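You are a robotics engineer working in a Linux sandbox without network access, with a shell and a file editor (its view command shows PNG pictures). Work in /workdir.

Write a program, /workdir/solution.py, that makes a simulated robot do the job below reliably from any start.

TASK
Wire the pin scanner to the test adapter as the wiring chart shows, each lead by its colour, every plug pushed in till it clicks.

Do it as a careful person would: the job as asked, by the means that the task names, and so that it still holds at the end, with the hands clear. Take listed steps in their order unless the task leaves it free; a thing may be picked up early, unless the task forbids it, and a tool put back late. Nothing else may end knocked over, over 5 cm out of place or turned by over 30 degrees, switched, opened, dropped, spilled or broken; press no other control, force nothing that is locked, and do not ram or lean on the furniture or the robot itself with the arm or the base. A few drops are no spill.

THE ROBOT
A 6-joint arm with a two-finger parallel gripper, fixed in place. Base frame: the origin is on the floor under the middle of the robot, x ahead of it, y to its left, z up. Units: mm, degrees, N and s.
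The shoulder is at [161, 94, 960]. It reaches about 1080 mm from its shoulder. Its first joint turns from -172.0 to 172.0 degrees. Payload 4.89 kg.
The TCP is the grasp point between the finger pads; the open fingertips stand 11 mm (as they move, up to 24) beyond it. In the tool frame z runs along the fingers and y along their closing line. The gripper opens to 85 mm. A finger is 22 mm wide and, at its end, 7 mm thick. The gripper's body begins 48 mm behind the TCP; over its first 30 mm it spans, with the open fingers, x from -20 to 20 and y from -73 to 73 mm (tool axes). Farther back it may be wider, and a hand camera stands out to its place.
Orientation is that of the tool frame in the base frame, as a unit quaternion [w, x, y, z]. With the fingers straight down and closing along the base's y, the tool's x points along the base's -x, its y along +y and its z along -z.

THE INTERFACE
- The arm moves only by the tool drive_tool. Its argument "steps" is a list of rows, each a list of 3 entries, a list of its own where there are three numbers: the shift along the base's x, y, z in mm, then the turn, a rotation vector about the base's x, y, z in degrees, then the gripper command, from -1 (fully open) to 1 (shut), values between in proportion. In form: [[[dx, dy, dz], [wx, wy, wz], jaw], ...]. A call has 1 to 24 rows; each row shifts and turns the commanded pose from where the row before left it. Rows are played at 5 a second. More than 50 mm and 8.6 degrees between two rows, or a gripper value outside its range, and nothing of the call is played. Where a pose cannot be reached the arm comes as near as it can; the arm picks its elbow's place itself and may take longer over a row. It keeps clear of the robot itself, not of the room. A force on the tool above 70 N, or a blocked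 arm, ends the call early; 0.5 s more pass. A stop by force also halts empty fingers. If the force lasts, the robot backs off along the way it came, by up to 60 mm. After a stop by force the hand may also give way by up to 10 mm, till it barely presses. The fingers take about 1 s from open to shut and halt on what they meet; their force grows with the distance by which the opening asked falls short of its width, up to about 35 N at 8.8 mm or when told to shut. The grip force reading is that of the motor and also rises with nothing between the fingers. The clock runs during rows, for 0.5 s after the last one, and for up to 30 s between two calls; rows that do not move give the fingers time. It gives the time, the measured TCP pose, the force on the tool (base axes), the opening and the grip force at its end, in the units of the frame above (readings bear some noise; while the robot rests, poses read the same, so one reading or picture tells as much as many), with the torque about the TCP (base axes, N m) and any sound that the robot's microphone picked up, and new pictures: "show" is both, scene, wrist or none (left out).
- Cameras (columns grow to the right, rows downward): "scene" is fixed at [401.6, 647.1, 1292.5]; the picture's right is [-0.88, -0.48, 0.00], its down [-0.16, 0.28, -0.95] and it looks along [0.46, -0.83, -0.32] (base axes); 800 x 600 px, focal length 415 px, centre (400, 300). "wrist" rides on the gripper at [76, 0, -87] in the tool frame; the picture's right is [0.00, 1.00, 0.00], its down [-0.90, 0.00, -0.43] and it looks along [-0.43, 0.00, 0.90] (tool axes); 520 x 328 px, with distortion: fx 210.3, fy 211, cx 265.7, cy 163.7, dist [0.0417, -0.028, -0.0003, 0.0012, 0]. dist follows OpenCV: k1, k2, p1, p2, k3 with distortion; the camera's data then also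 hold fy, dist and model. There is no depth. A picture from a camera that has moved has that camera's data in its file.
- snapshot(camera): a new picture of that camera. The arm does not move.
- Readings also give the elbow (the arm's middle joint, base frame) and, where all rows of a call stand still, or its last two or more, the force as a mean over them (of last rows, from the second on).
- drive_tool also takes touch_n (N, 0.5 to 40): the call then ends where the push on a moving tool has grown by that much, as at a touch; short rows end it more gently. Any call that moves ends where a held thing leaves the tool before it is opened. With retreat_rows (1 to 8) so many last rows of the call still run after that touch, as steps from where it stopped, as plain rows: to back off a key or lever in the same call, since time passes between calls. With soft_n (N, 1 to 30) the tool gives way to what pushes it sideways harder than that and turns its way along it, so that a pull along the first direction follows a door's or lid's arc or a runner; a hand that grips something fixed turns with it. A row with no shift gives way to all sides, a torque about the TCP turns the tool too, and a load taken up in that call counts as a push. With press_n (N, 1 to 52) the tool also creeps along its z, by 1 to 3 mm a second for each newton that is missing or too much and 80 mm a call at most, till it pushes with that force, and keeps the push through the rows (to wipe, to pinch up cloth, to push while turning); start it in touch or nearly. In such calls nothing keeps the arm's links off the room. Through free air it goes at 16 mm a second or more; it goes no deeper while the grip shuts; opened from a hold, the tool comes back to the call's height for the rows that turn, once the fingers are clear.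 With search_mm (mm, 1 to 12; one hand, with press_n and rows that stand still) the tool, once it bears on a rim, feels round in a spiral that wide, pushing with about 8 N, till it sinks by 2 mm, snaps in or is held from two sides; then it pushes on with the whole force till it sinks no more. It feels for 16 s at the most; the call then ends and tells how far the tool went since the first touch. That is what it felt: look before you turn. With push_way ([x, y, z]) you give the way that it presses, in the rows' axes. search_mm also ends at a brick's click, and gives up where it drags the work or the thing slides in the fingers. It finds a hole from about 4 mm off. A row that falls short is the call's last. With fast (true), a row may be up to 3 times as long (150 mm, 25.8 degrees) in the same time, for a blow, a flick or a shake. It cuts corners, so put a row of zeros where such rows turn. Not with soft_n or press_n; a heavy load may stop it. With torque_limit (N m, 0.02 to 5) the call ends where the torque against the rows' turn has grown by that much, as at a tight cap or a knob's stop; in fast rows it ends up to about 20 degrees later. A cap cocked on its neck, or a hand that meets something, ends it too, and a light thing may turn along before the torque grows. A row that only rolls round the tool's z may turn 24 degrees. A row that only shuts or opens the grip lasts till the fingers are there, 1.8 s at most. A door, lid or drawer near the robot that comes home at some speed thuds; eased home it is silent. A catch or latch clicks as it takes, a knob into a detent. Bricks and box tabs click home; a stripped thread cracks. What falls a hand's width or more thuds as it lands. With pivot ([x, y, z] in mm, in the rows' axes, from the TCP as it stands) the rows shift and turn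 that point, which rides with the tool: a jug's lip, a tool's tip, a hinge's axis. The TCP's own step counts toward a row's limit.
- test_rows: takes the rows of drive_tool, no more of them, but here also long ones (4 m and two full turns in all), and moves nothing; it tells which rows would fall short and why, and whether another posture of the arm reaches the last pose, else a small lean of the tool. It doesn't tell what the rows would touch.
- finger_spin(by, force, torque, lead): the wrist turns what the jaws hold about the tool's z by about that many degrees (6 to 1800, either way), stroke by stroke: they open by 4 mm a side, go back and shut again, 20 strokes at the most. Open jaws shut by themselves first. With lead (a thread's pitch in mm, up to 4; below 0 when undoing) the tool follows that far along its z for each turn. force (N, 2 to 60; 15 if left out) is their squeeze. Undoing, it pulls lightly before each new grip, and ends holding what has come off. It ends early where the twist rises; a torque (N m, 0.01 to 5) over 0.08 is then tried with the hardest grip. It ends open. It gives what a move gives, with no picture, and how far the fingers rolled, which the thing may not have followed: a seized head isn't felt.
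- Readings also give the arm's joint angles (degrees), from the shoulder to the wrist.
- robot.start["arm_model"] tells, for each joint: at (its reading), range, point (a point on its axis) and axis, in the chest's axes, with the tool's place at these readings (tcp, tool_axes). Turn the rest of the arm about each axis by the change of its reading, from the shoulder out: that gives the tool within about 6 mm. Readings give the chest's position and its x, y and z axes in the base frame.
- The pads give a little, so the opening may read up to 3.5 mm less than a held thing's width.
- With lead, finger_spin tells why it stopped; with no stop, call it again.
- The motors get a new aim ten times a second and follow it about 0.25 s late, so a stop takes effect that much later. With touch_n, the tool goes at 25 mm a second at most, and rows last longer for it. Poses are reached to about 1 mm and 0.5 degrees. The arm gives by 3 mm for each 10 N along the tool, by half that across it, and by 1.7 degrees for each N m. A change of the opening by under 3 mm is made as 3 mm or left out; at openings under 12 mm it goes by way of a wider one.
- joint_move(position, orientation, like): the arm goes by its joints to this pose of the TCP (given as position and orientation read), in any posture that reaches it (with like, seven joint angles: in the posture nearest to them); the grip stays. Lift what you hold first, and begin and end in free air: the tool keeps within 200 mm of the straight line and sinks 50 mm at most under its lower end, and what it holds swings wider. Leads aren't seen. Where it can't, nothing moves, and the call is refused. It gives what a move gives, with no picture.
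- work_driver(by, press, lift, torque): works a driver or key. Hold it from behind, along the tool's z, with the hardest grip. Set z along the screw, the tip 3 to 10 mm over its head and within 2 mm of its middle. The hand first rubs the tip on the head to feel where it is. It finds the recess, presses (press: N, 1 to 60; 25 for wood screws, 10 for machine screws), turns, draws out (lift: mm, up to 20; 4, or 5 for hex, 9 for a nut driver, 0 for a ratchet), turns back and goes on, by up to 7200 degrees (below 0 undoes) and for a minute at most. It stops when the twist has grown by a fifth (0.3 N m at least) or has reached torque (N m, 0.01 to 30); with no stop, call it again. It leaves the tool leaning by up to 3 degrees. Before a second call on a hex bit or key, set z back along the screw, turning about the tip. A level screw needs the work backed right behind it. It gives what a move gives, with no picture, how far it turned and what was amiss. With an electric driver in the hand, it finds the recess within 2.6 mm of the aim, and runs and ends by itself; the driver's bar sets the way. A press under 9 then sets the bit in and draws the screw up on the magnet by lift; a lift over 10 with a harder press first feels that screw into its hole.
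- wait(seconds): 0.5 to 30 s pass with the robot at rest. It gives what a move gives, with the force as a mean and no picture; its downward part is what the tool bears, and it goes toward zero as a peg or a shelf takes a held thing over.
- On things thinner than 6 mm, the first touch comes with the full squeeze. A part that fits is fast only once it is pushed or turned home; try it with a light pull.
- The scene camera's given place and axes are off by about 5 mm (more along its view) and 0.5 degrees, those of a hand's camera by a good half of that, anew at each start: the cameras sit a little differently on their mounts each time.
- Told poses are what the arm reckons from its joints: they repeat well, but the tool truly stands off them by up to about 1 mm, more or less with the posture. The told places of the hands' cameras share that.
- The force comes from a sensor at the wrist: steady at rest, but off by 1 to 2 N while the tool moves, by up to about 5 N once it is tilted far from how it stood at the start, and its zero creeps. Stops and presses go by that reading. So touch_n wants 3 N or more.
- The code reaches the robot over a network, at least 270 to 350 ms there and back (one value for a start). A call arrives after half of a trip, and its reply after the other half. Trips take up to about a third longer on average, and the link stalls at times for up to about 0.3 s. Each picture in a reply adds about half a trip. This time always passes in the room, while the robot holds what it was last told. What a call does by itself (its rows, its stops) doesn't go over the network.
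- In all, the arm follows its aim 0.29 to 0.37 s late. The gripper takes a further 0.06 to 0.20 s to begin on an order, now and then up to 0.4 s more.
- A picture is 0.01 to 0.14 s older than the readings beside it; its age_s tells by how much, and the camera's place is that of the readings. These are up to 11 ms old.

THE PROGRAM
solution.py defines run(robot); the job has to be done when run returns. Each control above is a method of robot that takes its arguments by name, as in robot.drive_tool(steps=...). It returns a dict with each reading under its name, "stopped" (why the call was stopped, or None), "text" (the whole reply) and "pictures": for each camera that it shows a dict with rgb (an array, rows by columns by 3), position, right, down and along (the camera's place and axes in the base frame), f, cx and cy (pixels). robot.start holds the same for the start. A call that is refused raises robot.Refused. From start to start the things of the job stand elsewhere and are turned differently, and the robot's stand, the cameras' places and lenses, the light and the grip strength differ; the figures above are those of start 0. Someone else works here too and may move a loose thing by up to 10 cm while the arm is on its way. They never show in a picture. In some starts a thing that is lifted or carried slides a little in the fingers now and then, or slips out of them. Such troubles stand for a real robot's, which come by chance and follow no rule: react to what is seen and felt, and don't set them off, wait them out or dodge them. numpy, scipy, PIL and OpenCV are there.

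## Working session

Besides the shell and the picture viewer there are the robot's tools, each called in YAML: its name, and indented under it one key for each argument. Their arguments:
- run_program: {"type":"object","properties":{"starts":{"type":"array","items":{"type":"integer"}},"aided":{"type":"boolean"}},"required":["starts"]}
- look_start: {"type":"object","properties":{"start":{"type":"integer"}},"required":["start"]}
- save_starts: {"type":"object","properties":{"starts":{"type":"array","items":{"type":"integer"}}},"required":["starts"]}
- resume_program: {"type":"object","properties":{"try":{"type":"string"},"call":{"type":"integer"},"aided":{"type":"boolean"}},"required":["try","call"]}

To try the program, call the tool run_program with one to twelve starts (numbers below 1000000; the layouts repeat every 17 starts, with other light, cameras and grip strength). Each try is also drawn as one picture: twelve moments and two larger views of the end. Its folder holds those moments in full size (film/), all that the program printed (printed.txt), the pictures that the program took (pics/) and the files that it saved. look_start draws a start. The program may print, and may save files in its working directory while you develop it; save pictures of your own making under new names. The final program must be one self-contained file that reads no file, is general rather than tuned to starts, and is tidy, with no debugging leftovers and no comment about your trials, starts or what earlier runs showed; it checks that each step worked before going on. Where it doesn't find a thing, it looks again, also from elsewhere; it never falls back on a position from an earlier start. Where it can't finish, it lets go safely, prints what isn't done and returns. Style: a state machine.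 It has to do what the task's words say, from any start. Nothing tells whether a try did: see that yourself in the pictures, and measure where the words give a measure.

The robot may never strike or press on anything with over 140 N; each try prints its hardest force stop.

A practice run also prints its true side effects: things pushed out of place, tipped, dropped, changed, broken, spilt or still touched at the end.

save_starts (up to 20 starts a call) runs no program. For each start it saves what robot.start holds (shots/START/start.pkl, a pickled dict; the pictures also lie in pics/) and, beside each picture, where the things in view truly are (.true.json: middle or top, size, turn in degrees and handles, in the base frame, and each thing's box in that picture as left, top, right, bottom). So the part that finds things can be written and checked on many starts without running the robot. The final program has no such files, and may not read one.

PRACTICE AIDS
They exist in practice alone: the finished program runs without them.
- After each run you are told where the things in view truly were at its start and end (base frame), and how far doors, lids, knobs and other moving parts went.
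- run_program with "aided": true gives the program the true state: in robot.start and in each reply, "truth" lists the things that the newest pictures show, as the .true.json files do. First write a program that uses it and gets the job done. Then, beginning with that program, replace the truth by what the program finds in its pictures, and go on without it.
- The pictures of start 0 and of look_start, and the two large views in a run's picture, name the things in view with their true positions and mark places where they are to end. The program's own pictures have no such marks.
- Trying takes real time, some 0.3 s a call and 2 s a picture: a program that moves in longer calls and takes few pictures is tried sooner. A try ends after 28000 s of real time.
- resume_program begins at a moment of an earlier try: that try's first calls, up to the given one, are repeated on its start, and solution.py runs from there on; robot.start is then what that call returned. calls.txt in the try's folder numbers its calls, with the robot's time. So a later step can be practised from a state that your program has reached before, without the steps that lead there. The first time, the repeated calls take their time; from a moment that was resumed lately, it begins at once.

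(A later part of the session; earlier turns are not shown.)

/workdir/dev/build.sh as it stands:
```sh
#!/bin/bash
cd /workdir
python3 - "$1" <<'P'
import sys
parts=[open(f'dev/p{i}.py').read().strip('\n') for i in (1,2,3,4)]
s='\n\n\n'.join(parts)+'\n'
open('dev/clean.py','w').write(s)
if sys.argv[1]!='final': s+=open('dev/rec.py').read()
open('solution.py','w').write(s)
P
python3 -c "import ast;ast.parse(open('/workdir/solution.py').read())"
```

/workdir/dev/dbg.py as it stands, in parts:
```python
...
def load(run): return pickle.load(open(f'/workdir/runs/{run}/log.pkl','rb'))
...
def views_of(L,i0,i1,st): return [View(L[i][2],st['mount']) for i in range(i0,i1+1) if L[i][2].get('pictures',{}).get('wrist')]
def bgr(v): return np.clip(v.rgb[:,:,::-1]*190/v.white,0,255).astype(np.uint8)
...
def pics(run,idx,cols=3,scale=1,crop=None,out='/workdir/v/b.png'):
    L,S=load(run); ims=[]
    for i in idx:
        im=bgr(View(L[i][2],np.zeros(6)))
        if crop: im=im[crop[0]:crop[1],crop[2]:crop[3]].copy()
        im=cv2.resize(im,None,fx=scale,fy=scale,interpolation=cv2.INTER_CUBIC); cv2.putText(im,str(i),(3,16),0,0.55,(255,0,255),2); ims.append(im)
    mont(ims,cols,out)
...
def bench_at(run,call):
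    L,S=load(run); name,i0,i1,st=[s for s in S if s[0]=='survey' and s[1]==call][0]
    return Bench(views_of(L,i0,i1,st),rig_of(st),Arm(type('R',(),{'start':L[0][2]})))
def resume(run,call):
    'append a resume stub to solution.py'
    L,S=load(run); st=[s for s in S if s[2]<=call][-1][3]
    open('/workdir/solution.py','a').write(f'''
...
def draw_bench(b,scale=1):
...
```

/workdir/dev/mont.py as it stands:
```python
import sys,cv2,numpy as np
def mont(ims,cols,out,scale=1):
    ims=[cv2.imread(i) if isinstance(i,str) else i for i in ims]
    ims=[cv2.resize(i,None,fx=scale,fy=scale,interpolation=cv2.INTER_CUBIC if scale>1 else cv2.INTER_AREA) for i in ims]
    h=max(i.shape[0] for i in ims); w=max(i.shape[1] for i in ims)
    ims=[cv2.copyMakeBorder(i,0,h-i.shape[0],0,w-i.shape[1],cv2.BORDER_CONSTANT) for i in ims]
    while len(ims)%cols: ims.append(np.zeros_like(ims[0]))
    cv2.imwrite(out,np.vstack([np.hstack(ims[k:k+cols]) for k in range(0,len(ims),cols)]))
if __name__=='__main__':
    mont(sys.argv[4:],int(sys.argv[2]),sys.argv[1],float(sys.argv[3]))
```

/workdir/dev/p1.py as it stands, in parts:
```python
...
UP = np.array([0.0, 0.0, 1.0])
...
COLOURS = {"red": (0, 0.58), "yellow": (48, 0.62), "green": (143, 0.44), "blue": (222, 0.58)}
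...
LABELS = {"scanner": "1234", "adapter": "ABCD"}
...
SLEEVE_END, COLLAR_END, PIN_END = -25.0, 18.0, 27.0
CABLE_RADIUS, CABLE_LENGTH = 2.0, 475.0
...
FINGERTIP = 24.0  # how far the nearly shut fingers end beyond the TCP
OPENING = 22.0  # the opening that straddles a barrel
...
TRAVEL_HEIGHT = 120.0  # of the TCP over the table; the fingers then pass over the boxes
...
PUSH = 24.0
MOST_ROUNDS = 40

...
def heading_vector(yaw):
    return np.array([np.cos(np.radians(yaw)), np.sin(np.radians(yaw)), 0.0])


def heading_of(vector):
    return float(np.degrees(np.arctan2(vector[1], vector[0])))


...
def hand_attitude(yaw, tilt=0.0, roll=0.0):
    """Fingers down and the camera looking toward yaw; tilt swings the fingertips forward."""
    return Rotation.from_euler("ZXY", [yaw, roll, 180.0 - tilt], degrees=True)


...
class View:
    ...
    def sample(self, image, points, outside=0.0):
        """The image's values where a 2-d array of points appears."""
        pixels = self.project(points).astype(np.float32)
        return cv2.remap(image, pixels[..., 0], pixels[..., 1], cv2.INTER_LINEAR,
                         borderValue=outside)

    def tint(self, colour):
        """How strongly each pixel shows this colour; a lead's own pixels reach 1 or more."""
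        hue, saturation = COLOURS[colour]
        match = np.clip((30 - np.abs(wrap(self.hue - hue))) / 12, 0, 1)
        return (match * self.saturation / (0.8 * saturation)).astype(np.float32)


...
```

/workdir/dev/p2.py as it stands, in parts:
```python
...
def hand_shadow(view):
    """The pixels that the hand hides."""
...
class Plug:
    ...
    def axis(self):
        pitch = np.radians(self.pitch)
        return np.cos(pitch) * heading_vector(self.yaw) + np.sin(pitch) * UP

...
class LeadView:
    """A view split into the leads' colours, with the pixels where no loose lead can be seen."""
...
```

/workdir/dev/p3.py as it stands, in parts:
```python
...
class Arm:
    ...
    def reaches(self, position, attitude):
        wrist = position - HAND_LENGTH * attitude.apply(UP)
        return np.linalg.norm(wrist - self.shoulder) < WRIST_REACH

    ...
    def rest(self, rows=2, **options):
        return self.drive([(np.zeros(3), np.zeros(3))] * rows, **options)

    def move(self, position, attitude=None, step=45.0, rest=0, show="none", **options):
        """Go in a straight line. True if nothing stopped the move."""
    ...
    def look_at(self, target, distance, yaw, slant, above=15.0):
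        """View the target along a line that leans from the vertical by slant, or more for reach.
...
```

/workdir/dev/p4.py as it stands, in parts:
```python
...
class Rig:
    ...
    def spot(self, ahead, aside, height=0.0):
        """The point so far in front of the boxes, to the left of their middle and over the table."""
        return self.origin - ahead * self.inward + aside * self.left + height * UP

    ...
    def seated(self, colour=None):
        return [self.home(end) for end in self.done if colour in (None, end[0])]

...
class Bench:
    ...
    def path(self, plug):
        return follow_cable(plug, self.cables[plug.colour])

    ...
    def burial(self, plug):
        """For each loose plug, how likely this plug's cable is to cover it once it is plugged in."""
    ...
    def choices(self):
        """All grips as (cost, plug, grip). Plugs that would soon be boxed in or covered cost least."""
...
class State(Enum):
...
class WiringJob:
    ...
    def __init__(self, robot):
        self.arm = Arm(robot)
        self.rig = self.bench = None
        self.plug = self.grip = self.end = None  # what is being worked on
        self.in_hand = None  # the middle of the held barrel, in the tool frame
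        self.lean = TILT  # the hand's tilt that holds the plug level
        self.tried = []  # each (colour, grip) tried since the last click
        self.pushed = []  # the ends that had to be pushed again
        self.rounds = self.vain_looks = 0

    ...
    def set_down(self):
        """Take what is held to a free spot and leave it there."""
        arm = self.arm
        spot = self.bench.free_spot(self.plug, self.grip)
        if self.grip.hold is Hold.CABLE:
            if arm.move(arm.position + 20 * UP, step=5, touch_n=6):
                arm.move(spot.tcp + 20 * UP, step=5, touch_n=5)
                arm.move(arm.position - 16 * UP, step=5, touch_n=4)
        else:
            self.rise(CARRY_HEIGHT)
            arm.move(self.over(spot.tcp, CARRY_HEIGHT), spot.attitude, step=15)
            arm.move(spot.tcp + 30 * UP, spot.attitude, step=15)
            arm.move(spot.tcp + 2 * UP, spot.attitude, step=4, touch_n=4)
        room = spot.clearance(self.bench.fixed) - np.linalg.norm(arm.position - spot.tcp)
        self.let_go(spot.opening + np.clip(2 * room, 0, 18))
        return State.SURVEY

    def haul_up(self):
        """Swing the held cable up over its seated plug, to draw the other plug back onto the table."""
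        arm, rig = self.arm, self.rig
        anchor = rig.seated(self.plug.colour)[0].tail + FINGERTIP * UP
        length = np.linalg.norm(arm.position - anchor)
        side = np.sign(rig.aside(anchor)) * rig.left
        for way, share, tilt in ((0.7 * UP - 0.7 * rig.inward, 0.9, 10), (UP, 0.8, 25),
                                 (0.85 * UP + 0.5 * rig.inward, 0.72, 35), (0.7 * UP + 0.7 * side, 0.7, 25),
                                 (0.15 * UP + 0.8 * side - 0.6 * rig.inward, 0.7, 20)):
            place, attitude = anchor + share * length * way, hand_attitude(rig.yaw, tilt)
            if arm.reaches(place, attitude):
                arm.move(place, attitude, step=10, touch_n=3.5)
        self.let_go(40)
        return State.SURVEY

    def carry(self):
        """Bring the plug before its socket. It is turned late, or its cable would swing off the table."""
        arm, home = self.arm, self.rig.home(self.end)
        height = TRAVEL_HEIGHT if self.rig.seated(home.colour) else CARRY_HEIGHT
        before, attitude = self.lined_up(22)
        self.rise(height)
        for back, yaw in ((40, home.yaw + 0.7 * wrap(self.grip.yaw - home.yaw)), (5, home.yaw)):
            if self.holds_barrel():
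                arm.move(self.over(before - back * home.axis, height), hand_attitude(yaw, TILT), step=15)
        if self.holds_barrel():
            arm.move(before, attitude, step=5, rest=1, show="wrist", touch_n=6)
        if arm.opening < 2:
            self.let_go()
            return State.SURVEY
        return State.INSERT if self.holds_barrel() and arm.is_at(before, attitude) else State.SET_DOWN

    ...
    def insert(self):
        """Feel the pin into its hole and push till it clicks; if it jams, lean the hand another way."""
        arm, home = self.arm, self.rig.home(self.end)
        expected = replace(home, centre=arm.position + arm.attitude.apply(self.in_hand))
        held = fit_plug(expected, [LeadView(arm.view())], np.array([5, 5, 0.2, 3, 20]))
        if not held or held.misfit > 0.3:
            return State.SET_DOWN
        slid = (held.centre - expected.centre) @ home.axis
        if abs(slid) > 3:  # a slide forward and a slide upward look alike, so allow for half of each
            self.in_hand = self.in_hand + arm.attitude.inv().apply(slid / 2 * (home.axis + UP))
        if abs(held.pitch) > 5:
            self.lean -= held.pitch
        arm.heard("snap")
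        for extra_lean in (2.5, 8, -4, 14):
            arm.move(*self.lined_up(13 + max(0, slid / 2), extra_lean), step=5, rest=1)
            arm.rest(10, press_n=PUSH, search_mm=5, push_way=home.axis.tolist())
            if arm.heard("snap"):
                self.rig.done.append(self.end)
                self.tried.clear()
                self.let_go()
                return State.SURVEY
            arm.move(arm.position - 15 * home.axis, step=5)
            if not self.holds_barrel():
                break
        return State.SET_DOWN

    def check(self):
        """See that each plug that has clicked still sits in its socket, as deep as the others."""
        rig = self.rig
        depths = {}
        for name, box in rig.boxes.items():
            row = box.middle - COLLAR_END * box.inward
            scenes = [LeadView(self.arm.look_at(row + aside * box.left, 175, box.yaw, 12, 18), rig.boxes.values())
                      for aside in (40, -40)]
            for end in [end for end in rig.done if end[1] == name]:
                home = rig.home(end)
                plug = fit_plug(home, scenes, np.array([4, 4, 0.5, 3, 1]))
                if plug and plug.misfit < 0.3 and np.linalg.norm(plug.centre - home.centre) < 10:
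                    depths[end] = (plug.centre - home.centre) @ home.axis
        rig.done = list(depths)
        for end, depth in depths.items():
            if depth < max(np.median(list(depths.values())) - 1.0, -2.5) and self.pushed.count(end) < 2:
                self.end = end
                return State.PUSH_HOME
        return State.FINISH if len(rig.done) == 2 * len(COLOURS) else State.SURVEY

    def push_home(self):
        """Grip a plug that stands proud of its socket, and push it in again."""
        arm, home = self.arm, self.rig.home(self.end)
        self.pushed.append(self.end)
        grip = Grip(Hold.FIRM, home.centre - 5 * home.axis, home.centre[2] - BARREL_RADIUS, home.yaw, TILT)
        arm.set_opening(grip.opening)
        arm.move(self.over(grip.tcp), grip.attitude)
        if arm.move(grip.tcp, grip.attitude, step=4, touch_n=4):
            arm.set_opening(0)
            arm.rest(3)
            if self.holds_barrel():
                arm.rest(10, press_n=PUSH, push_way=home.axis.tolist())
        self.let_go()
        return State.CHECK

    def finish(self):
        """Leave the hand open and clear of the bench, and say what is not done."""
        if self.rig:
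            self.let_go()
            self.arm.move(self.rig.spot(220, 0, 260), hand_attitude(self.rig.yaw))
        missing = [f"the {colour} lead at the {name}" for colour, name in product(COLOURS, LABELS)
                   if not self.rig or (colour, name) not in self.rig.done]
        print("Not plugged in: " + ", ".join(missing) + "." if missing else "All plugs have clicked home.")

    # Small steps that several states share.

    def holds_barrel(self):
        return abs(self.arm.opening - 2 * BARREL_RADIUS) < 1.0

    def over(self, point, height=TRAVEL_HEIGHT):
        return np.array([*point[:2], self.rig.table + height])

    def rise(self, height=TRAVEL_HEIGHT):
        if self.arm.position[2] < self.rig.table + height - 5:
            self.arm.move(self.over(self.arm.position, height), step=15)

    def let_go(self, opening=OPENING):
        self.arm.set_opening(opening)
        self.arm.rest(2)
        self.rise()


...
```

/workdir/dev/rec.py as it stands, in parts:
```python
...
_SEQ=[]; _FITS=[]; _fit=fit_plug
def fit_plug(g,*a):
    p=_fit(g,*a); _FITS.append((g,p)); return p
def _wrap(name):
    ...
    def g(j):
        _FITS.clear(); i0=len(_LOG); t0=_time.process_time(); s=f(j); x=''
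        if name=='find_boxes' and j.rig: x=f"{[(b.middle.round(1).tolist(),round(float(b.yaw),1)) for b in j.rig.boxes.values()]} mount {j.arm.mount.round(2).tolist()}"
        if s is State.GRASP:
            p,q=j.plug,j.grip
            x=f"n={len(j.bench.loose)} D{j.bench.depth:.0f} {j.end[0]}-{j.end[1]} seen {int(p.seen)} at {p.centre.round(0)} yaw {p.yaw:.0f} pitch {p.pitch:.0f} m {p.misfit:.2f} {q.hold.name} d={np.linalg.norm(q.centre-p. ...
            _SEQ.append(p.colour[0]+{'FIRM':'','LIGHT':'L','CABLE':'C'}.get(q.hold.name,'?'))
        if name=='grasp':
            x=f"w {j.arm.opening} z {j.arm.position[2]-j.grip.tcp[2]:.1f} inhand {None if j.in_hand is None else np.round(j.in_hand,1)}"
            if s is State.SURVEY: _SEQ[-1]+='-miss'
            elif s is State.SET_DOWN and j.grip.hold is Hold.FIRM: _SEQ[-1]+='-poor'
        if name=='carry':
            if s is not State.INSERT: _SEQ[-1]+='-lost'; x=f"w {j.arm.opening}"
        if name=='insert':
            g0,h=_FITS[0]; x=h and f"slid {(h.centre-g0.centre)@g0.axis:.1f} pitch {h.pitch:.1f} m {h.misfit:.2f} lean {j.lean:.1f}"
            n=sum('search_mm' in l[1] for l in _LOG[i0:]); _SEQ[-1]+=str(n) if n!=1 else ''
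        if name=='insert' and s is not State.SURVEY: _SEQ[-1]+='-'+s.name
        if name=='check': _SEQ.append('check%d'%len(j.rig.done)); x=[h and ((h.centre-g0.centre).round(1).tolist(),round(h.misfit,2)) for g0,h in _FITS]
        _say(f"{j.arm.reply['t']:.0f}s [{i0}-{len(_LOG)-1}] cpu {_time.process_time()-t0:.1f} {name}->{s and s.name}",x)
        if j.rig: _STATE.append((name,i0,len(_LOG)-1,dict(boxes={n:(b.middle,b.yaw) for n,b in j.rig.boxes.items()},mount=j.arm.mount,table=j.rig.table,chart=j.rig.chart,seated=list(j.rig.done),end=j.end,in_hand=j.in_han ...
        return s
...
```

```bash
cd /workdir; cat > dev/ed.py <<'E'
def sub(f,a,b):
    s=open(f).read(); assert s.count(a)==1,(f,a,s.count(a)); open(f,'w').write(s.replace(a,b))
def between(f,a,b,new):
    s=open(f).read(); i=s.index(a); j=s.index(b,i); open(f,'w').write(s[:i]+new+s[j:])
p1,p2,p3,p4,rec=[f'/workdir/dev/{n}.py' for n in ('p1','p2','p3','p4','rec')]
E
cd dev; python3 - <<'E'
from ed import *
sub(p1,"MOST_ROUNDS = 40","MOST_ROUNDS = 70")
sub(p4,'''        self.pushed = []  # the ends that had to be pushed again
''','''        self.unsure = set()  # the seated ends that may have worked loose
        self.pushed = []  # the ends pushed again since the last click
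''')
sub(p4,'''            if arm.move(arm.position + 20 * UP, step=5, touch_n=6):
                arm.move(spot.tcp + 20 * UP, step=5, touch_n=5)
                arm.move(arm.position - 16 * UP, step=5, touch_n=4)
''','''            if self.tug(arm.position + 20 * UP, limit=6):
                self.tug(spot.tcp + 20 * UP)
                arm.move(arm.position - 16 * UP, step=5, touch_n=4)
''')
between(p4,"    def haul_up(self):","    def carry(self):",'''    def haul_up(self):
        """Swing the held cable up about its seated plug, till the other plug is back on the table."""
        arm, rig = self.arm, self.rig
        anchor = rig.seated(self.plug.colour)[0].tail + FINGERTIP * UP
        start = arm.position
        length = np.linalg.norm(start - anchor)
        outward = heading_vector(heading_of(start - anchor))
        for angle in range(30, 121, 15):
            swing = np.radians(angle)
            place = anchor + 0.85 * length * (np.cos(swing) * outward + np.sin(swing) * UP)
            attitude = hand_attitude(rig.yaw, 0.3 * angle)
            if arm.reaches(place, attitude):
                self.tug(place, attitude)
            if length + np.linalg.norm(arm.position - start) > CABLE_LENGTH + 60:
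                break
        side = np.sign(rig.aside(anchor)) * rig.left
        self.tug(anchor + length * (0.1 * UP + 0.55 * side - 0.45 * rig.inward), hand_attitude(rig.yaw, 20))
        self.let_go(40)
        return State.SURVEY

''')
sub(p4,'''                self.tried.clear()
''','''                self.tried, self.pushed = [], []
''')
between(p4,"    def check(self):","    def push_home(self):",'''    def check(self):
        """See that each plug that has clicked still sits in its socket, as deep as its neighbours."""
        rig = self.rig
        for name, box in rig.boxes.items():
            row = box.middle - COLLAR_END * box.inward
            scenes = [LeadView(self.arm.look_at(row + aside * box.left, 175, box.yaw, 12, 18), rig.boxes.values())
                      for aside in (40, -40)]
            depths = {}
            for end in [end for end in rig.done if end[1] == name]:
                home = rig.home(end)
                plug = fit_plug(home, scenes, np.array([4, 4, 0.5, 3, 1]))
                if plug and plug.misfit < 0.3 and np.linalg.norm(plug.centre - home.centre) < 10:
                    depths[end] = (plug.centre - home.centre) @ home.axis
                else:
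                    rig.done.remove(end)
            for end, depth in depths.items():
                if max(0.3, *depths.values()) - depth > (1.4 if end in self.pushed else 0.7):
                    self.unsure.add(end)
        for end in rig.done:
            if end in self.unsure and self.pushed.count(end) < 3:
                self.end = end
                return State.PUSH_HOME
        return State.FINISH if len(rig.done) == 2 * len(COLOURS) else State.SURVEY

''')
sub(p4,'''"""Grip a plug that stands proud of its socket, and push it in again."""''','''"""Grip a seated plug that may have worked loose, and push it in again."""''')
sub(p4,'''                arm.rest(10, press_n=PUSH, push_way=home.axis.tolist())
''','''                arm.rest(10, press_n=PUSH, push_way=home.axis.tolist())
                self.unsure.discard(self.end)
''')
between(p4,'''        missing = [f"the {colour}''',"    # Small steps",'''        done = self.rig.done if self.rig else []
        open_ends = [end for end in product(COLOURS, LABELS) if end not in done or end in self.unsure]
        for colour, name in open_ends:
            fault = "may not be fully home" if (colour, name) in done else "is not plugged in"
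            print(f"Not done: the {colour} lead {fault} at the {name}.")
        if not open_ends:
            print("All plugs have clicked home.")

''')
sub(p4,'''    def let_go(self, opening=OPENING):''','''    def tug(self, position, attitude=None, limit=4.0):
        """Draw the held cable gently. A snag stops it, and may have loosened any seated plug."""
        free = self.arm.move(position, attitude, step=5, touch_n=limit)
        if not free:
            self.unsure.update(self.rig.done)
        return free

    def let_go(self, opening=OPENING):''')
sub(rec,"        if name=='check':","        if name=='push_home': _SEQ[-1]='P'+j.end[0][0]+j.end[1][0]+('-fail' if j.end in j.unsure else '')\n        if name=='haul_up': _SEQ[-1]+='-haul'\n        if name=='check':")
E
cd ..; dev/build.sh; sed -n 20,27p runs/011_start22/trace.txt | cut -c1-150; grep -n haul runs/009_start8/trace.txt runs/011_start22/trace.txt; head -3 runs/009_start8/trace.txt; head -3 runs/009_start8/calls.txt; cat > /tmp/a.py <<'E'
import sys; sys.path.insert(0,'/workdir/dev')
from dbg import *
for run in ('010_start15','011_start19','011_start21'):
  L,S=load(run)
  for name,i0,i1,st in S:
    if name=='push_home':
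      for i in range(i0+1,i1):
        n,k,r=L[i]; print(i,len(k['steps']),k.get('touch_n'),r['position'],r['ft_force'],r['grip_width'],str(r['stopped'])[:30])
resume('011_start22',106)
E
python3 /tmp/a.py
```

```text
212s [71-74] cpu 0.1 insert->SURVEY slid -0.1 pitch 1.3 m 0.06 lean 10.0
221s [75-78] cpu 2.8 survey->GRASP n=5 D278 green-scanner seen 1 at [655. 163. 747.] yaw -124 pitch -0 m 0.01 FIRM d=0 roll 0 op 22.0
238s [79-83] cpu 0.3 grasp->CARRY w 14.0 z 1.6 inhand [ 0.6  0.  20.1]
249s [84-87] cpu 0.0 carry->INSERT 
     # 89 heard snap | 10: sank  | [8.9, -0.2, 2.1] [779.8, 41.6, 805.9] [-1.7, -0.1, 0.0] 14.0
260s [88-91] cpu 0.1 insert->SURVEY slid 1.1 pitch 2.3 m 0.07 lean 10.0
270s [92-95] cpu 1.9 survey->GRASP n=4 D278 blue-adapter seen 1 at [696.  53. 747.] yaw -93 pitch 1 m 0.02 LIGHT d=8 roll 14 op 20.0
284s [96-100] cpu 0.3 grasp->SET_DOWN w 14.0 z 0.6 inhand [ 0.6  0.  20.1]
runs/009_start8/trace.txt:3:332s [14-20] cpu 0.0 haul_up->SURVEY 
runs/011_start22/trace.txt:31:376s [119-125] cpu 0.0 haul_up->SURVEY 
274s [2-8] cpu 13.9 survey->GRASP n=4 D279 green-adapter seen 0 at [607.  31. 750.] yaw 164 pitch 0 m 0.00 CABLE d=34 roll 0.0 op 15.0
292s [9-13] cpu 0.0 grasp->HAUL_UP w 2.8 z -0.1 inhand None
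332s [14-20] cpu 0.0 haul_up->SURVEY 
1 2.1 s drive_tool
2 5.2 s drive_tool
3 13.0 s drive_tool
218 15 4 [874.0, -56.8, 802.1] [0.9, 0.9, 0.8] 22.3 None
219 3 None [873.9, -57.3, 802.1] [0.5, -1.4, 0.6] 13.9 None
220 10 None [877.3, -57.6, 802.8] [-24.2, -3.2, 5.0] 13.9 None
221 2 None [877.3, -57.6, 802.8] [0.6, 0.7, -0.4] 22.3 None
228 15 4 [873.4, -227.5, 802.5] [1.0, 1.0, 0.4] 22.3 None
229 3 None [873.4, -227.5, 802.5] [0.9, 1.0, 0.5] 13.6 None
230 10 None [876.7, -227.7, 802.6] [-23.6, 0.9, 5.1] 13.6 None
231 2 None [876.7, -227.7, 802.6] [0.3, 1.1, -0.4] 22.3 None
223 15 4 [773.1, -18.0, 802.2] [-0.3, -0.5, -0.4] 22.3 None
224 3 None [773.1, -17.9, 802.4] [-0.3, 0.1, 0.3] 13.9 None
225 10 None [775.0, -17.7, 802.8] [-21.7, 0.3, 4.9] 13.6 None
226 2 None [775.0, -17.7, 802.8] [-0.4, -0.4, -0.5] 22.3 None
236 15 4 [823.0, 133.0, 802.1] [0.3, 0.4, -0.4] 22.8 None
237 3 None [822.9, 133.0, 802.3] [0.6, 0.4, 0.3] 14.0 None
238 10 None [826.0, 133.3, 802.7] [-23.6, -0.5, 4.9] 14.0 None
239 2 None [826.0, 133.3, 802.7] [0.2, 0.5, -0.5] 22.8 None
```

resume_program:
  try: "011_start22"
  call: 106

```text
start 22: the program ran to its end; ended at 840 s after 174 calls; force stops 0; side effects: none; picture: runs/012_start22/film.png
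truly, at the start (base frame, mm): red lead middle [558.0, -245.0, 744.0]; red plug middle [550.0, -101.0, 747.0], turned -152.0 degrees; red plug middle [618.0, -111.0, 747.0], turned -38.0 degrees; blue lead middle [722.0, 163.0, 743.0]; blue plug middle [690.0, 23.0, 747.0], turned 1.0 degrees; blue plug middle [761.0, 20.0, 747.0], turned 177.0 degrees; yellow lead middle [570.0, -184.0, 743.0]; yellow plug middle [600.0, -42.0, 747.0], turned 149.0 degrees; yellow plug middle [667.0, -72.0, 747.0], turned 151.0 degrees; green lead middle [680.0, 301.0, 744.0]; green plug middle [578.0, 187.0, 747.0], turned -15.0 degrees; green plug middle [652.0, 163.0, 747.0], turned 169.0 degrees
truly, at the end (base frame, mm): red lead middle [678.0, -7.0, 766.0]; red plug middle [783.0, 178.0, 785.0], turned -86.0 degrees; red plug middle [783.0, -172.0, 785.0], turned -97.0 degrees; blue lead middle [653.0, 31.0, 757.0]; blue plug middle [783.0, -82.0, 785.0], turned 89.0 degrees; blue plug middle [783.0, 132.0, 785.0], turned 131.0 degrees; yellow lead middle [673.0, -63.0, 766.0]; yellow plug middle [783.0, 87.0, 785.0], turned -111.0 degrees; yellow plug middle [783.0, -217.0, 785.0], turned 87.0 degrees; green lead middle [666.0, -43.0, 773.0]; green plug middle [783.0, -127.0, 786.0], turned -89.0 degrees; green plug middle [783.0, 42.0, 784.0], turned -160.0 degrees
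All plugs have clicked home.
gC-haul b gC y gC gC gL g rL r2 check8 t=840
```

```bash
cd /workdir; python3 dev/dbg.py 012_start22 0 8; cat > /tmp/a.py <<'E'
import sys; sys.path.insert(0,'/workdir/dev')
from dbg import *
L,S=load('012_start22')
for name,i0,i1,st in S:
    if name=='haul_up':
      for i in range(i0-1,i1):
        n,k,r=L[i]; print(i,len(k['steps']),k.get('touch_n'),r['position'],r['ft_force'],r['grip_width'],str(r['stopped'])[:30])
E
python3 /tmp/a.py; tail -n 9 runs/012_start22/trace.txt | cut -c1-300
```

```text
13 3 None [540.7, 164.6, 772.3] [-0.1, -0.3, 0.3] 2.4 None
14 24 4.0 [581.5, 140.9, 879.9] [-0.3, 0.0, -0.4] 2.4 None
15 8 4.0 [594.9, 132.6, 915.8] [0.3, -0.5, -0.1] 2.4 None
16 12 4.0 [626.2, 117.1, 960.6] [-0.3, -0.5, 0.0] 2.4 None
17 12 4.0 [664.6, 94.7, 994.1] [-0.2, -0.4, 0.1] 2.4 None
18 12 4.0 [708.7, 69.3, 1015.4] [-0.1, -0.8, -0.3] 2.4 None
19 24 4.0 [675.3, 129.2, 920.0] [0.0, -0.9, 1.2] 2.4 None
20 21 4.0 [646.1, 181.9, 836.1] [0.2, -1.3, 1.3] 2.4 None
21 2 None [646.0, 181.9, 836.0] [0.3, -1.4, 1.4] 40.4 None
767s [149-152] cpu 2.0 survey->GRASP n=1 D278 red-scanner seen 1 at [620.  62. 747.] yaw 86 pitch 0 m 0.01 FIRM d=0 roll 0 op 22.0
781s [153-157] cpu 0.4 grasp->CARRY w 13.6 z 1.4 inhand [-0.2 -0.  20.1]
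793s [158-161] cpu 0.0 carry->INSERT 
     # 163 heard None |  | [2.9, -0.1, 0.0] [774.2, 176.5, 804.2] [-5.7, 8.1, 0.2] 13.6
     # 166 heard snap | 10: sank  | [9.3, 0.1, 2.2] [778.2, 176.8, 803.8] [-3.6, -0.8, 2.6] 13.6
826s [162-168] cpu 0.2 insert->SURVEY slid 0.3 pitch -1.3 m 0.03 lean 10.0
826s [169-168] cpu 0.0 survey->CHECK 
835s [169-172] cpu 1.2 check->FINISH [([0.4, 0.1, 0.0], 0.01), ([0.2, -0.1, -0.5], 0.01), ([0.4, -0.5, 0.3], 0.01), ([0.4, 0.2, -0.1], 0.01), ([0.5, 0.5, 0.1], 0.01), ([0.5, 0.1, 0.1], 0.01), ([0.3, 0.6, 0.2], 0.01), ([0.6, 0.4, 0.6], 0.02)]
840s [173-174] cpu 0.0 finish->None 
```

View /workdir/v/a.png

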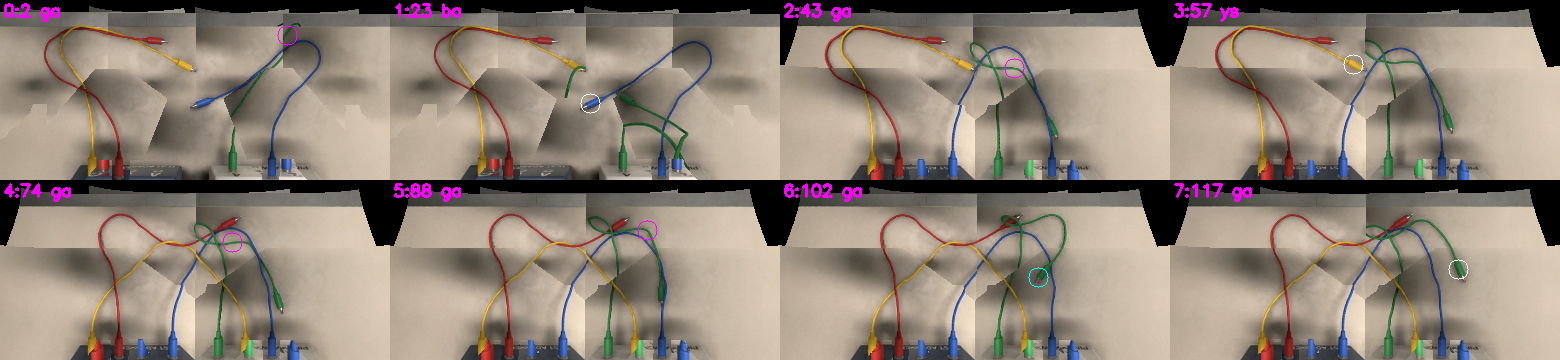

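```bash
cd /workdir; cat > /tmp/a.py <<'E'
import sys; sys.path.insert(0,'/workdir/dev')
from dbg import *
L,S=load('012_start22')
idx=[i for i in range(9,44) if L[i][2].get('pictures',{}).get('wrist')]; print(idx)
pics('012_start22',[10,23,25,29,31,38],3,0.8)
E
python3 /tmp/a.py
```

```text
[10, 23, 24, 25, 26, 27, 28, 29, 31, 38, 40, 43]
```

View /workdir/v/b.png

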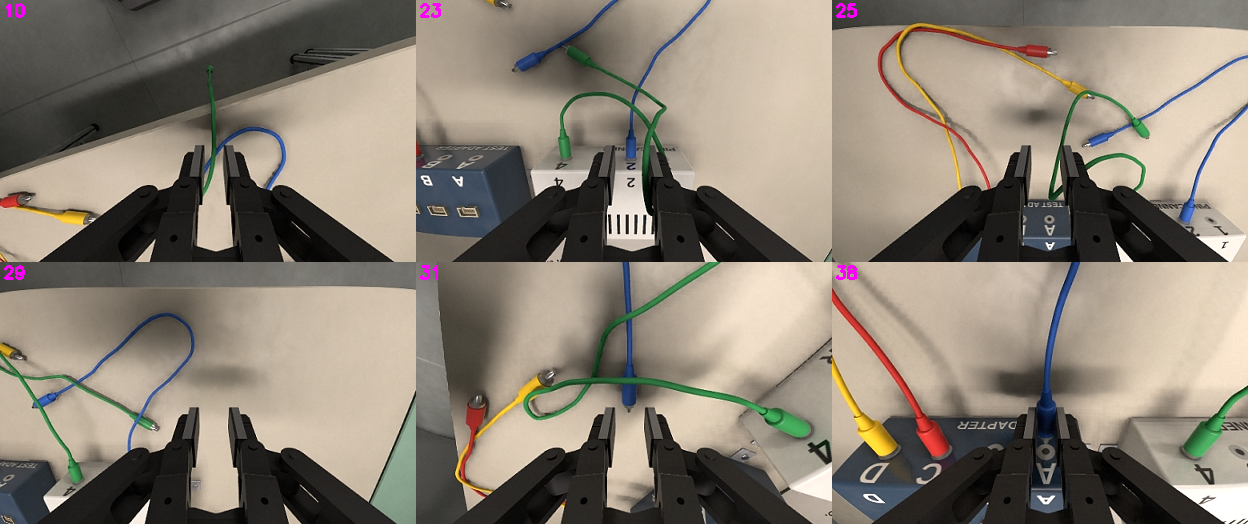

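```bash
cd /workdir; cat > /tmp/a.py <<'E'
import sys; sys.path.insert(0,'/workdir/dev')
from dbg import *
import glob
for d in sorted(glob.glob('runs/00[89]*')+glob.glob('runs/01[012]*')):
    L,S=load(d[5:]); out=[]
    for name,i0,i1,st in S:
        if name=='survey' and i1>=i0:
            v=views_of(L,i0,i0+1,st)[0]
            m=cv2.erode(hand_shadow(v),np.ones((7,7),np.uint8)); m[300:]=0; m[:,:200]=0; m[:,330:]=0
            n=max(int(((v.tint(c)>0.7)&(m>0)).sum()) for c in COLOURS)
            if n>3: out.append((i0,n))
    if out: print(d[5:],out)
E
python3 /tmp/a.py
```

```text
008_start0 [(9, 60), (24, 49), (41, 52), (110, 181), (173, 75), (190, 60), (205, 99)]
008_start12 [(24, 25), (41, 30), (107, 36), (141, 59), (170, 31), (216, 52)]
008_start3 [(10, 475), (44, 627), (110, 608), (127, 572), (173, 646), (217, 670)]
008_start8 [(9, 105), (58, 35), (75, 159), (124, 115), (311, 139), (319, 585)]
009_start8 [(72, 152), (101, 147)]
010_start1 [(41, 102), (90, 76), (179, 90)]
010_start10 [(26, 470), (90, 518), (141, 545), (158, 626)]
010_start11 [(9, 7), (41, 102), (58, 127), (73, 102), (90, 111), (107, 102), (139, 113), (188, 120)]
010_start13 [(41, 46), (56, 60), (90, 51), (122, 56), (139, 68)]
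010_start14 [(43, 442), (60, 548), (128, 503), (156, 498), (170, 489)]
010_start15 [(33, 145), (47, 122), (64, 95), (98, 116), (115, 159), (152, 141), (166, 124), (181, 164), (195, 144)]
010_start2 [(9, 4), (26, 107), (73, 135), (90, 94), (141, 110), (158, 117), (172, 101)]
010_start4 [(202, 17), (256, 5), (283, 8), (331, 6), (365, 6), (386, 8), (422, 16), (440, 11), (458, 13), (476, 20), (528, 15), (546, 7), (564, 5), (582, 11), (600, 11), (618, 13), (652, 5), (670, 21)]
010_start6 [(58, 35), (107, 117), (124, 104), (141, 120), (158, 78)]
010_start7 [(26, 94), (43, 60), (92, 68), (126, 153)]
010_start9 [(26, 146), (75, 150), (109, 143), (164, 159), (243, 183), (280, 169), (297, 165), (314, 186), (331, 167), (352, 165), (406, 167), (424, 191), (460, 156), (478, 194), (495, 177), (513, 161), (530, 169), (565, 169), (618, 139), (636, 190), (654, 147), (671, 173), (688, 171)]
011_start17 [(58, 49), (109, 128), (126, 125), (143, 109), (157, 80)]
011_start18 [(9, 134), (26, 118), (60, 149), (143, 157)]
011_start19 [(26, 150), (73, 154), (90, 163), (139, 170), (173, 137)]
011_start20 [(9, 14), (26, 7), (60, 25), (77, 17), (94, 15)]
011_start21 [(73, 126), (124, 156), (158, 252)]
011_start22 [(58, 80), (75, 179), (126, 41), (223, 200), (283, 116), (363, 200), (380, 283), (395, 209), (412, 128), (426, 136), (451, 220), (459, 129), (473, 82), (487, 188), (504, 145), (518, 296)]
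011_start23 [(58, 113), (75, 121), (124, 117), (141, 133)]
011_start24 [(26, 255), (43, 235), (111, 295)]
011_start25 [(9, 548), (40, 590), (55, 577), (72, 563), (89, 550), (106, 391)]
011_start27 [(9, 89), (26, 82), (90, 59), (107, 68), (141, 105)]
011_start28 [(41, 113), (58, 97), (73, 110), (90, 96), (107, 118), (139, 114), (188, 114)]
012_start22 [(23, 258), (43, 157), (134, 264)]
```

```bash
cd /workdir; cat > /tmp/a.py <<'E'
import sys; sys.path.insert(0,'/workdir/dev')
from dbg import *
import glob
ims=[]
for d in sorted(glob.glob('runs/009*')+glob.glob('runs/01[012]*')):
    L,S=load(d[5:]); out=[]
    for prev,(name,i0,i1,st) in zip(S,S[1:]):
        if name=='survey' and i1>=i0:
            v=views_of(L,i0,i0+1,st)[0]
            g=[(x,s*(v.opening/2-2),z) for x in (14,) for s in (-1,1) for z in range(-16,20,4)]
            P=(v.tcp+v.attitude.apply(g))[None]
            n=max(float(np.minimum(v.sample(v.tint(c)*(v.value>0.3*v.white),P),1).reshape(2,-1).mean(1).max()) for c in COLOURS if prev[3]['end'] is None or c==prev[3]['end'][0])
            im=bgr(v)[130:300,190:340].copy(); cv2.putText(im,f"{d[6:8]}_{d[14:]}:{i0} {n:.2f}",(2,12),0,0.42,(255,0,255),1); ims.append((n,im))
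ims.sort(key=lambda t:-t[0]); print(len(ims)); mont([i for _,i in ims[:24]],8,'/workdir/v/b.png')
E
python3 /tmp/a.py
```

```text
388
```

View /workdir/v/b.png

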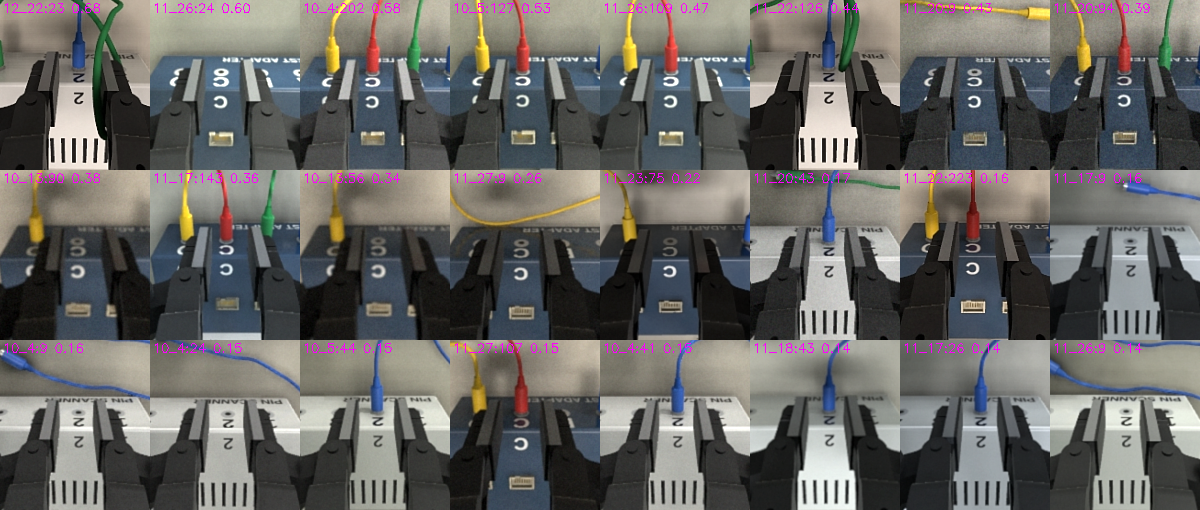

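```bash
cd /workdir/dev; python3 - <<'E'
from ed import *
sub(p4,'''        self.tug(anchor + length * (0.1 * UP + 0.55 * side - 0.45 * rig.inward), hand_attitude(rig.yaw, 20))
        self.let_go(40)
''','''        self.tug(anchor + length * (0.55 * side - 0.5 * rig.inward), hand_attitude(rig.yaw))
        arm.move(self.over(arm.position, FINGERTIP + 6), step=5, touch_n=4)
        self.let_go(40)
        self.rise(1.5 * TRAVEL_HEIGHT)  # clear of any loop that stands up
''')
E
cd ..; dev/build.sh; python3 -c "
import sys; sys.path.insert(0,'/workdir/dev')
from dbg import *
resume('011_start22',106)"
```

```text
(no output)
```

resume_program:
  try: "011_start22"
  call: 106

```text
start 22: the program ran to its end; ended at 1160 s after 290 calls; force stops 0; side effects: none; picture: runs/013_start22/film.png
truly, at the start (base frame, mm): red lead middle [558.0, -245.0, 744.0]; red plug middle [550.0, -101.0, 747.0], turned -152.0 degrees; red plug middle [618.0, -111.0, 747.0], turned -38.0 degrees; blue lead middle [722.0, 163.0, 743.0]; blue plug middle [690.0, 23.0, 747.0], turned 1.0 degrees; blue plug middle [761.0, 20.0, 747.0], turned 177.0 degrees; yellow lead middle [570.0, -184.0, 743.0]; yellow plug middle [600.0, -42.0, 747.0], turned 149.0 degrees; yellow plug middle [667.0, -72.0, 747.0], turned 151.0 degrees; green lead middle [680.0, 301.0, 744.0]; green plug middle [578.0, 187.0, 747.0], turned -15.0 degrees; green plug middle [652.0, 163.0, 747.0], turned 169.0 degrees
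truly, at the end (base frame, mm): red lead middle [678.0, -1.0, 762.0]; red plug middle [783.0, 177.0, 785.0], turned -92.0 degrees; red plug middle [783.0, -172.0, 785.0], turned -88.0 degrees; blue lead middle [656.0, 42.0, 757.0]; blue plug middle [783.0, -82.0, 785.0], turned 99.0 degrees; blue plug middle [783.0, 132.0, 785.0], turned 99.0 degrees; yellow lead middle [677.0, -36.0, 771.0]; yellow plug middle [782.0, 89.0, 785.0], turned -122.0 degrees; yellow plug middle [783.0, -216.0, 785.0], turned 77.0 degrees; green lead middle [707.0, -61.0, 768.0]; green plug middle [783.0, -127.0, 786.0], turned -90.0 degrees; green plug middle [792.0, -47.0, 747.0], turned -22.0 degrees
Not done: the red lead may not be fully home at the scanner.
Not done: the red lead may not be fully home at the adapter.
Not done: the yellow lead may not be fully home at the scanner.
Not done: the yellow lead may not be fully home at the adapter.
Not done: the green lead is not plugged in at the scanner.
Not done: the blue lead may not be fully home at the scanner.
Not done: the blue lead may not be fully home at the adapter.
gC-haul y b r gC gC gC gC gL (pop) Pbs Pya Pra Pys Pba Prs check6 gL-miss gC gL g t=1159
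```

```bash
cd /workdir; python3 dev/dbg.py 013_start22 0 16; sed -n '/pop/,$p' runs/013_start22/trace.txt | grep -v 'push_home->' | cut -c1-260 | sed 's/cpu [0-9.]* //'
```

```text
     # 149 heard pop |  | None [584.6, -18.7, 835.6] [-0.4, -1.0, 0.4] 14.0
757s [148-153] set_down->SURVEY 
757s [154-153] survey->CHECK 
771s [154-157] check->PUSH_HOME [([0.3, 0.5, 0.3], 0.01), ([44.3, 0.1, 0.2], 0.19), ([0.2, -0.3, 0.5], 0.01), ([0.3, -1.1, 0.8], 0.01), ([0.5, 0.8, -0.0], 0.01), ([0.7, 0.9, -0.0], 0.01), ([0.4, 1.4, 0.4], 0.01)]
797s [164-167] check->PUSH_HOME [([0.4, 0.2, 0.1], 0.01), ([0.2, -0.6, 0.3], 0.01), ([0.2, -1.2, 0.3], 0.01), ([0.5, 0.7, 0.0], 0.01), ([0.7, 0.7, 0.0], 0.01), ([0.6, 1.3, 0.4], 0.01)]
823s [174-177] check->PUSH_HOME [([0.3, 0.3, 0.2], 0.01), ([0.3, -0.5, 0.2], 0.01), ([0.4, -1.1, 0.3], 0.01), ([0.6, 0.3, 0.4], 0.01), ([0.4, 0.9, 0.4], 0.01), ([0.2, 1.4, 0.5], 0.01)]
849s [184-187] check->PUSH_HOME [([0.6, 0.3, 0.5], 0.01), ([0.3, -0.4, 0.6], 0.01), ([0.3, -1.2, 0.7], 0.01), ([0.8, 0.2, 0.3], 0.01), ([0.9, 0.2, 0.3], 0.01), ([0.2, 1.3, 0.3], 0.01)]
875s [194-197] check->PUSH_HOME [([0.6, 0.2, 0.0], 0.01), ([0.3, 0.1, 0.1], 0.01), ([0.3, -1.1, 0.1], 0.01), ([0.5, -0.0, -0.0], 0.01), ([0.7, 0.1, -0.1], 0.01), ([0.5, 1.4, -0.1], 0.01)]
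901s [204-207] check->PUSH_HOME [([0.6, 0.3, 0.2], 0.01), ([0.4, 0.1, 0.3], 0.01), ([0.5, -1.1, 0.4], 0.01), ([0.5, 0.1, 0.4], 0.01), ([0.8, 0.2, 0.3], 0.01), ([0.8, 0.4, 0.5], 0.01)]
927s [214-217] check->SURVEY [([0.6, 0.4, 0.2], 0.01), ([0.5, 0.2, 0.1], 0.01), ([0.6, 0.4, 0.5], 0.01), ([0.7, 0.1, -0.0], 0.01), ([0.8, 0.2, -0.1], 0.01), ([0.7, 0.5, 0.3], 0.01)]
951s [218-224] survey->GRASP n=2 D278 green-adapter seen 1 at [589. -35. 748.] yaw -143 pitch -5 m 0.12 LIGHT d=15 roll 0 op 20.0
969s [225-227] grasp->SURVEY w 19.2 z 92.0 inhand [ 0.  -0.  19.9]
996s [228-234] survey->GRASP n=2 D278 green-adapter seen 1 at [589. -35. 748.] yaw -144 pitch -5 m 0.12 CABLE d=90 roll 0.0 op 15.0
1018s [235-239] grasp->SET_DOWN w 2.4 z 0.1 inhand [ 0.  -0.  19.9]
1030s [240-244] set_down->SURVEY 
1041s [245-248] survey->GRASP n=2 D278 green-adapter seen 1 at [606.  -2. 750.] yaw -132 pitch -12 m 0.11 LIGHT d=15 roll 0 op 20.0
1059s [249-253] grasp->SET_DOWN w 14.0 z 0.2 inhand [ 0.  -0.  19.9]
1074s [254-259] set_down->SURVEY 
1085s [260-263] survey->GRASP n=2 D280 green-adapter seen 1 at [590. -78. 746.] yaw -134 pitch -1 m 0.01 FIRM d=0 roll 0 op 22.0
1100s [264-268] grasp->CARRY w 14.0 z 1.1 inhand [ 0.2 -0.  19.7]
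1112s [269-272] carry->INSERT 
     # 274 heard snap | 10: sank  | [8.7, 0.2, 1.8] [778.7, -128.2, 805.7] [-4.0, -1.9, 2.1] 14.0
1123s [273-276] insert->SURVEY slid 1.0 pitch -1.0 m 0.10 lean 10.0
1132s [277-280] survey->SURVEY 
1143s [281-284] survey->SURVEY 
1154s [285-288] survey->SURVEY 
1154s [289-288] survey->FINISH 
1159s [289-290] finish->None 
```

View /workdir/v/a.png

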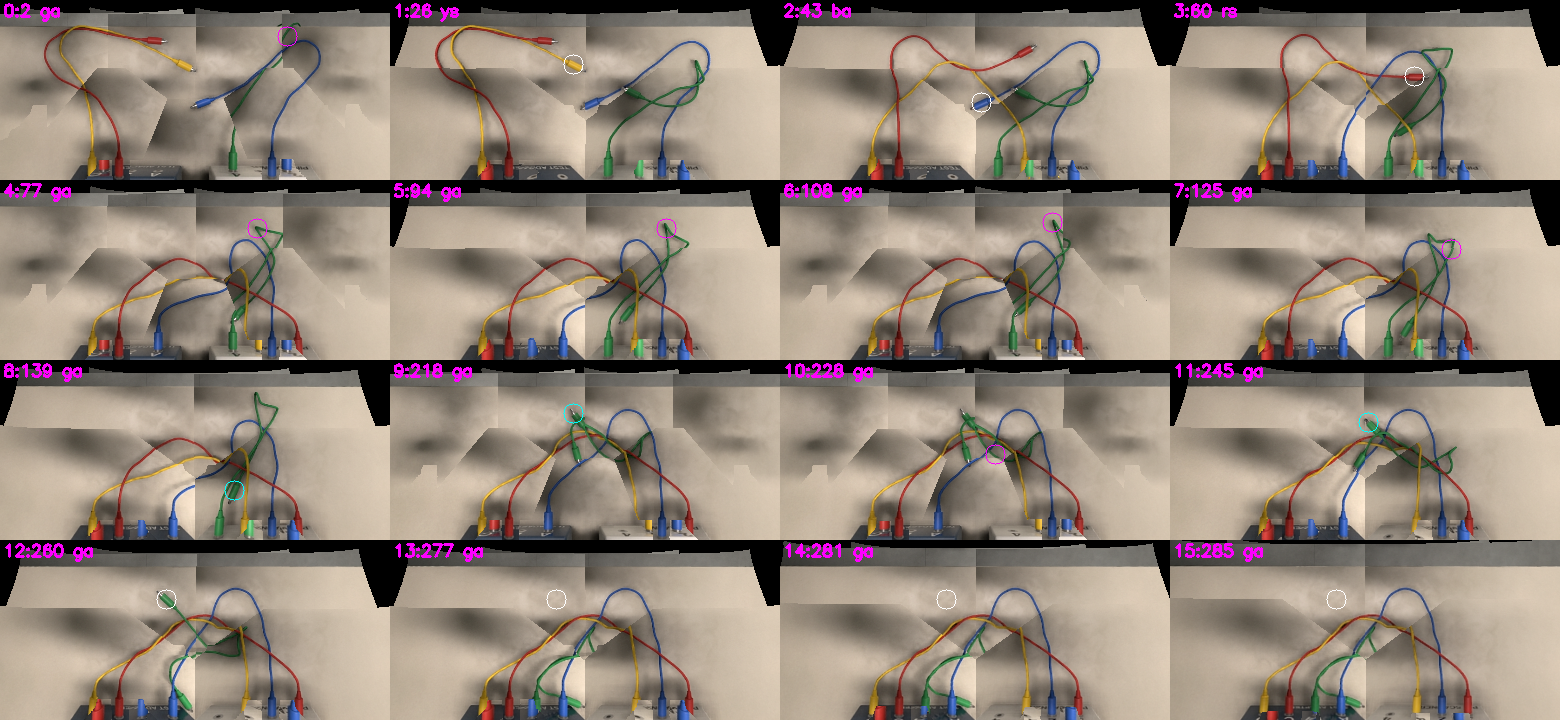

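```bash
cd /workdir; cat > /tmp/a.py <<'E'
import sys; sys.path.insert(0,'/workdir/dev')
from dbg import *
ims=[]
for call in (26,277):
    b=bench_at('013_start22',call); best={}
    for c,p,g in b.choices():
        k=(p.colour,g.hold.name,round(p.misfit,2)); best[k]=min(best.get(k,999),round(c))
    print(best,[(p.colour,b.burial(p).round(1).tolist()) for p in b.loose]); ims.append(draw_bench(b))
mont(ims,2,'/workdir/v/a.png'); pics('013_start22',[26,27,277,279],2)
E
python3 /tmp/a.py
```

```text
{('red', 'FIRM', 0.03): 72, ('red', 'LIGHT', 0.03): 73, ('red', 'CABLE', 0.03): 99, ('yellow', 'FIRM', 0.01): 41, ('yellow', 'LIGHT', 0.01): 51, ('yellow', 'CABLE', 0.01): 62, ('green', 'FIRM', 0.03): 80, ('green', 'LIGHT', 0.03): 72, ('green', 'CABLE', 0.03): 61, ('blue', 'FIRM', 0.01): 42, ('blue', 'LIGHT', 0.01): 52, ('blue', 'CABLE', 0.01): 63} [('red', [0.0, 0.5, 1.0, 0.0]), ('yellow', [0.0, 0.0, 1.0, 0.0]), ('green', [0.7, 0.0, 0.0, 0.2]), ('blue', [0.0, 1.0, 0.2, 0.0])]
{} [('green', [0.0])]
```

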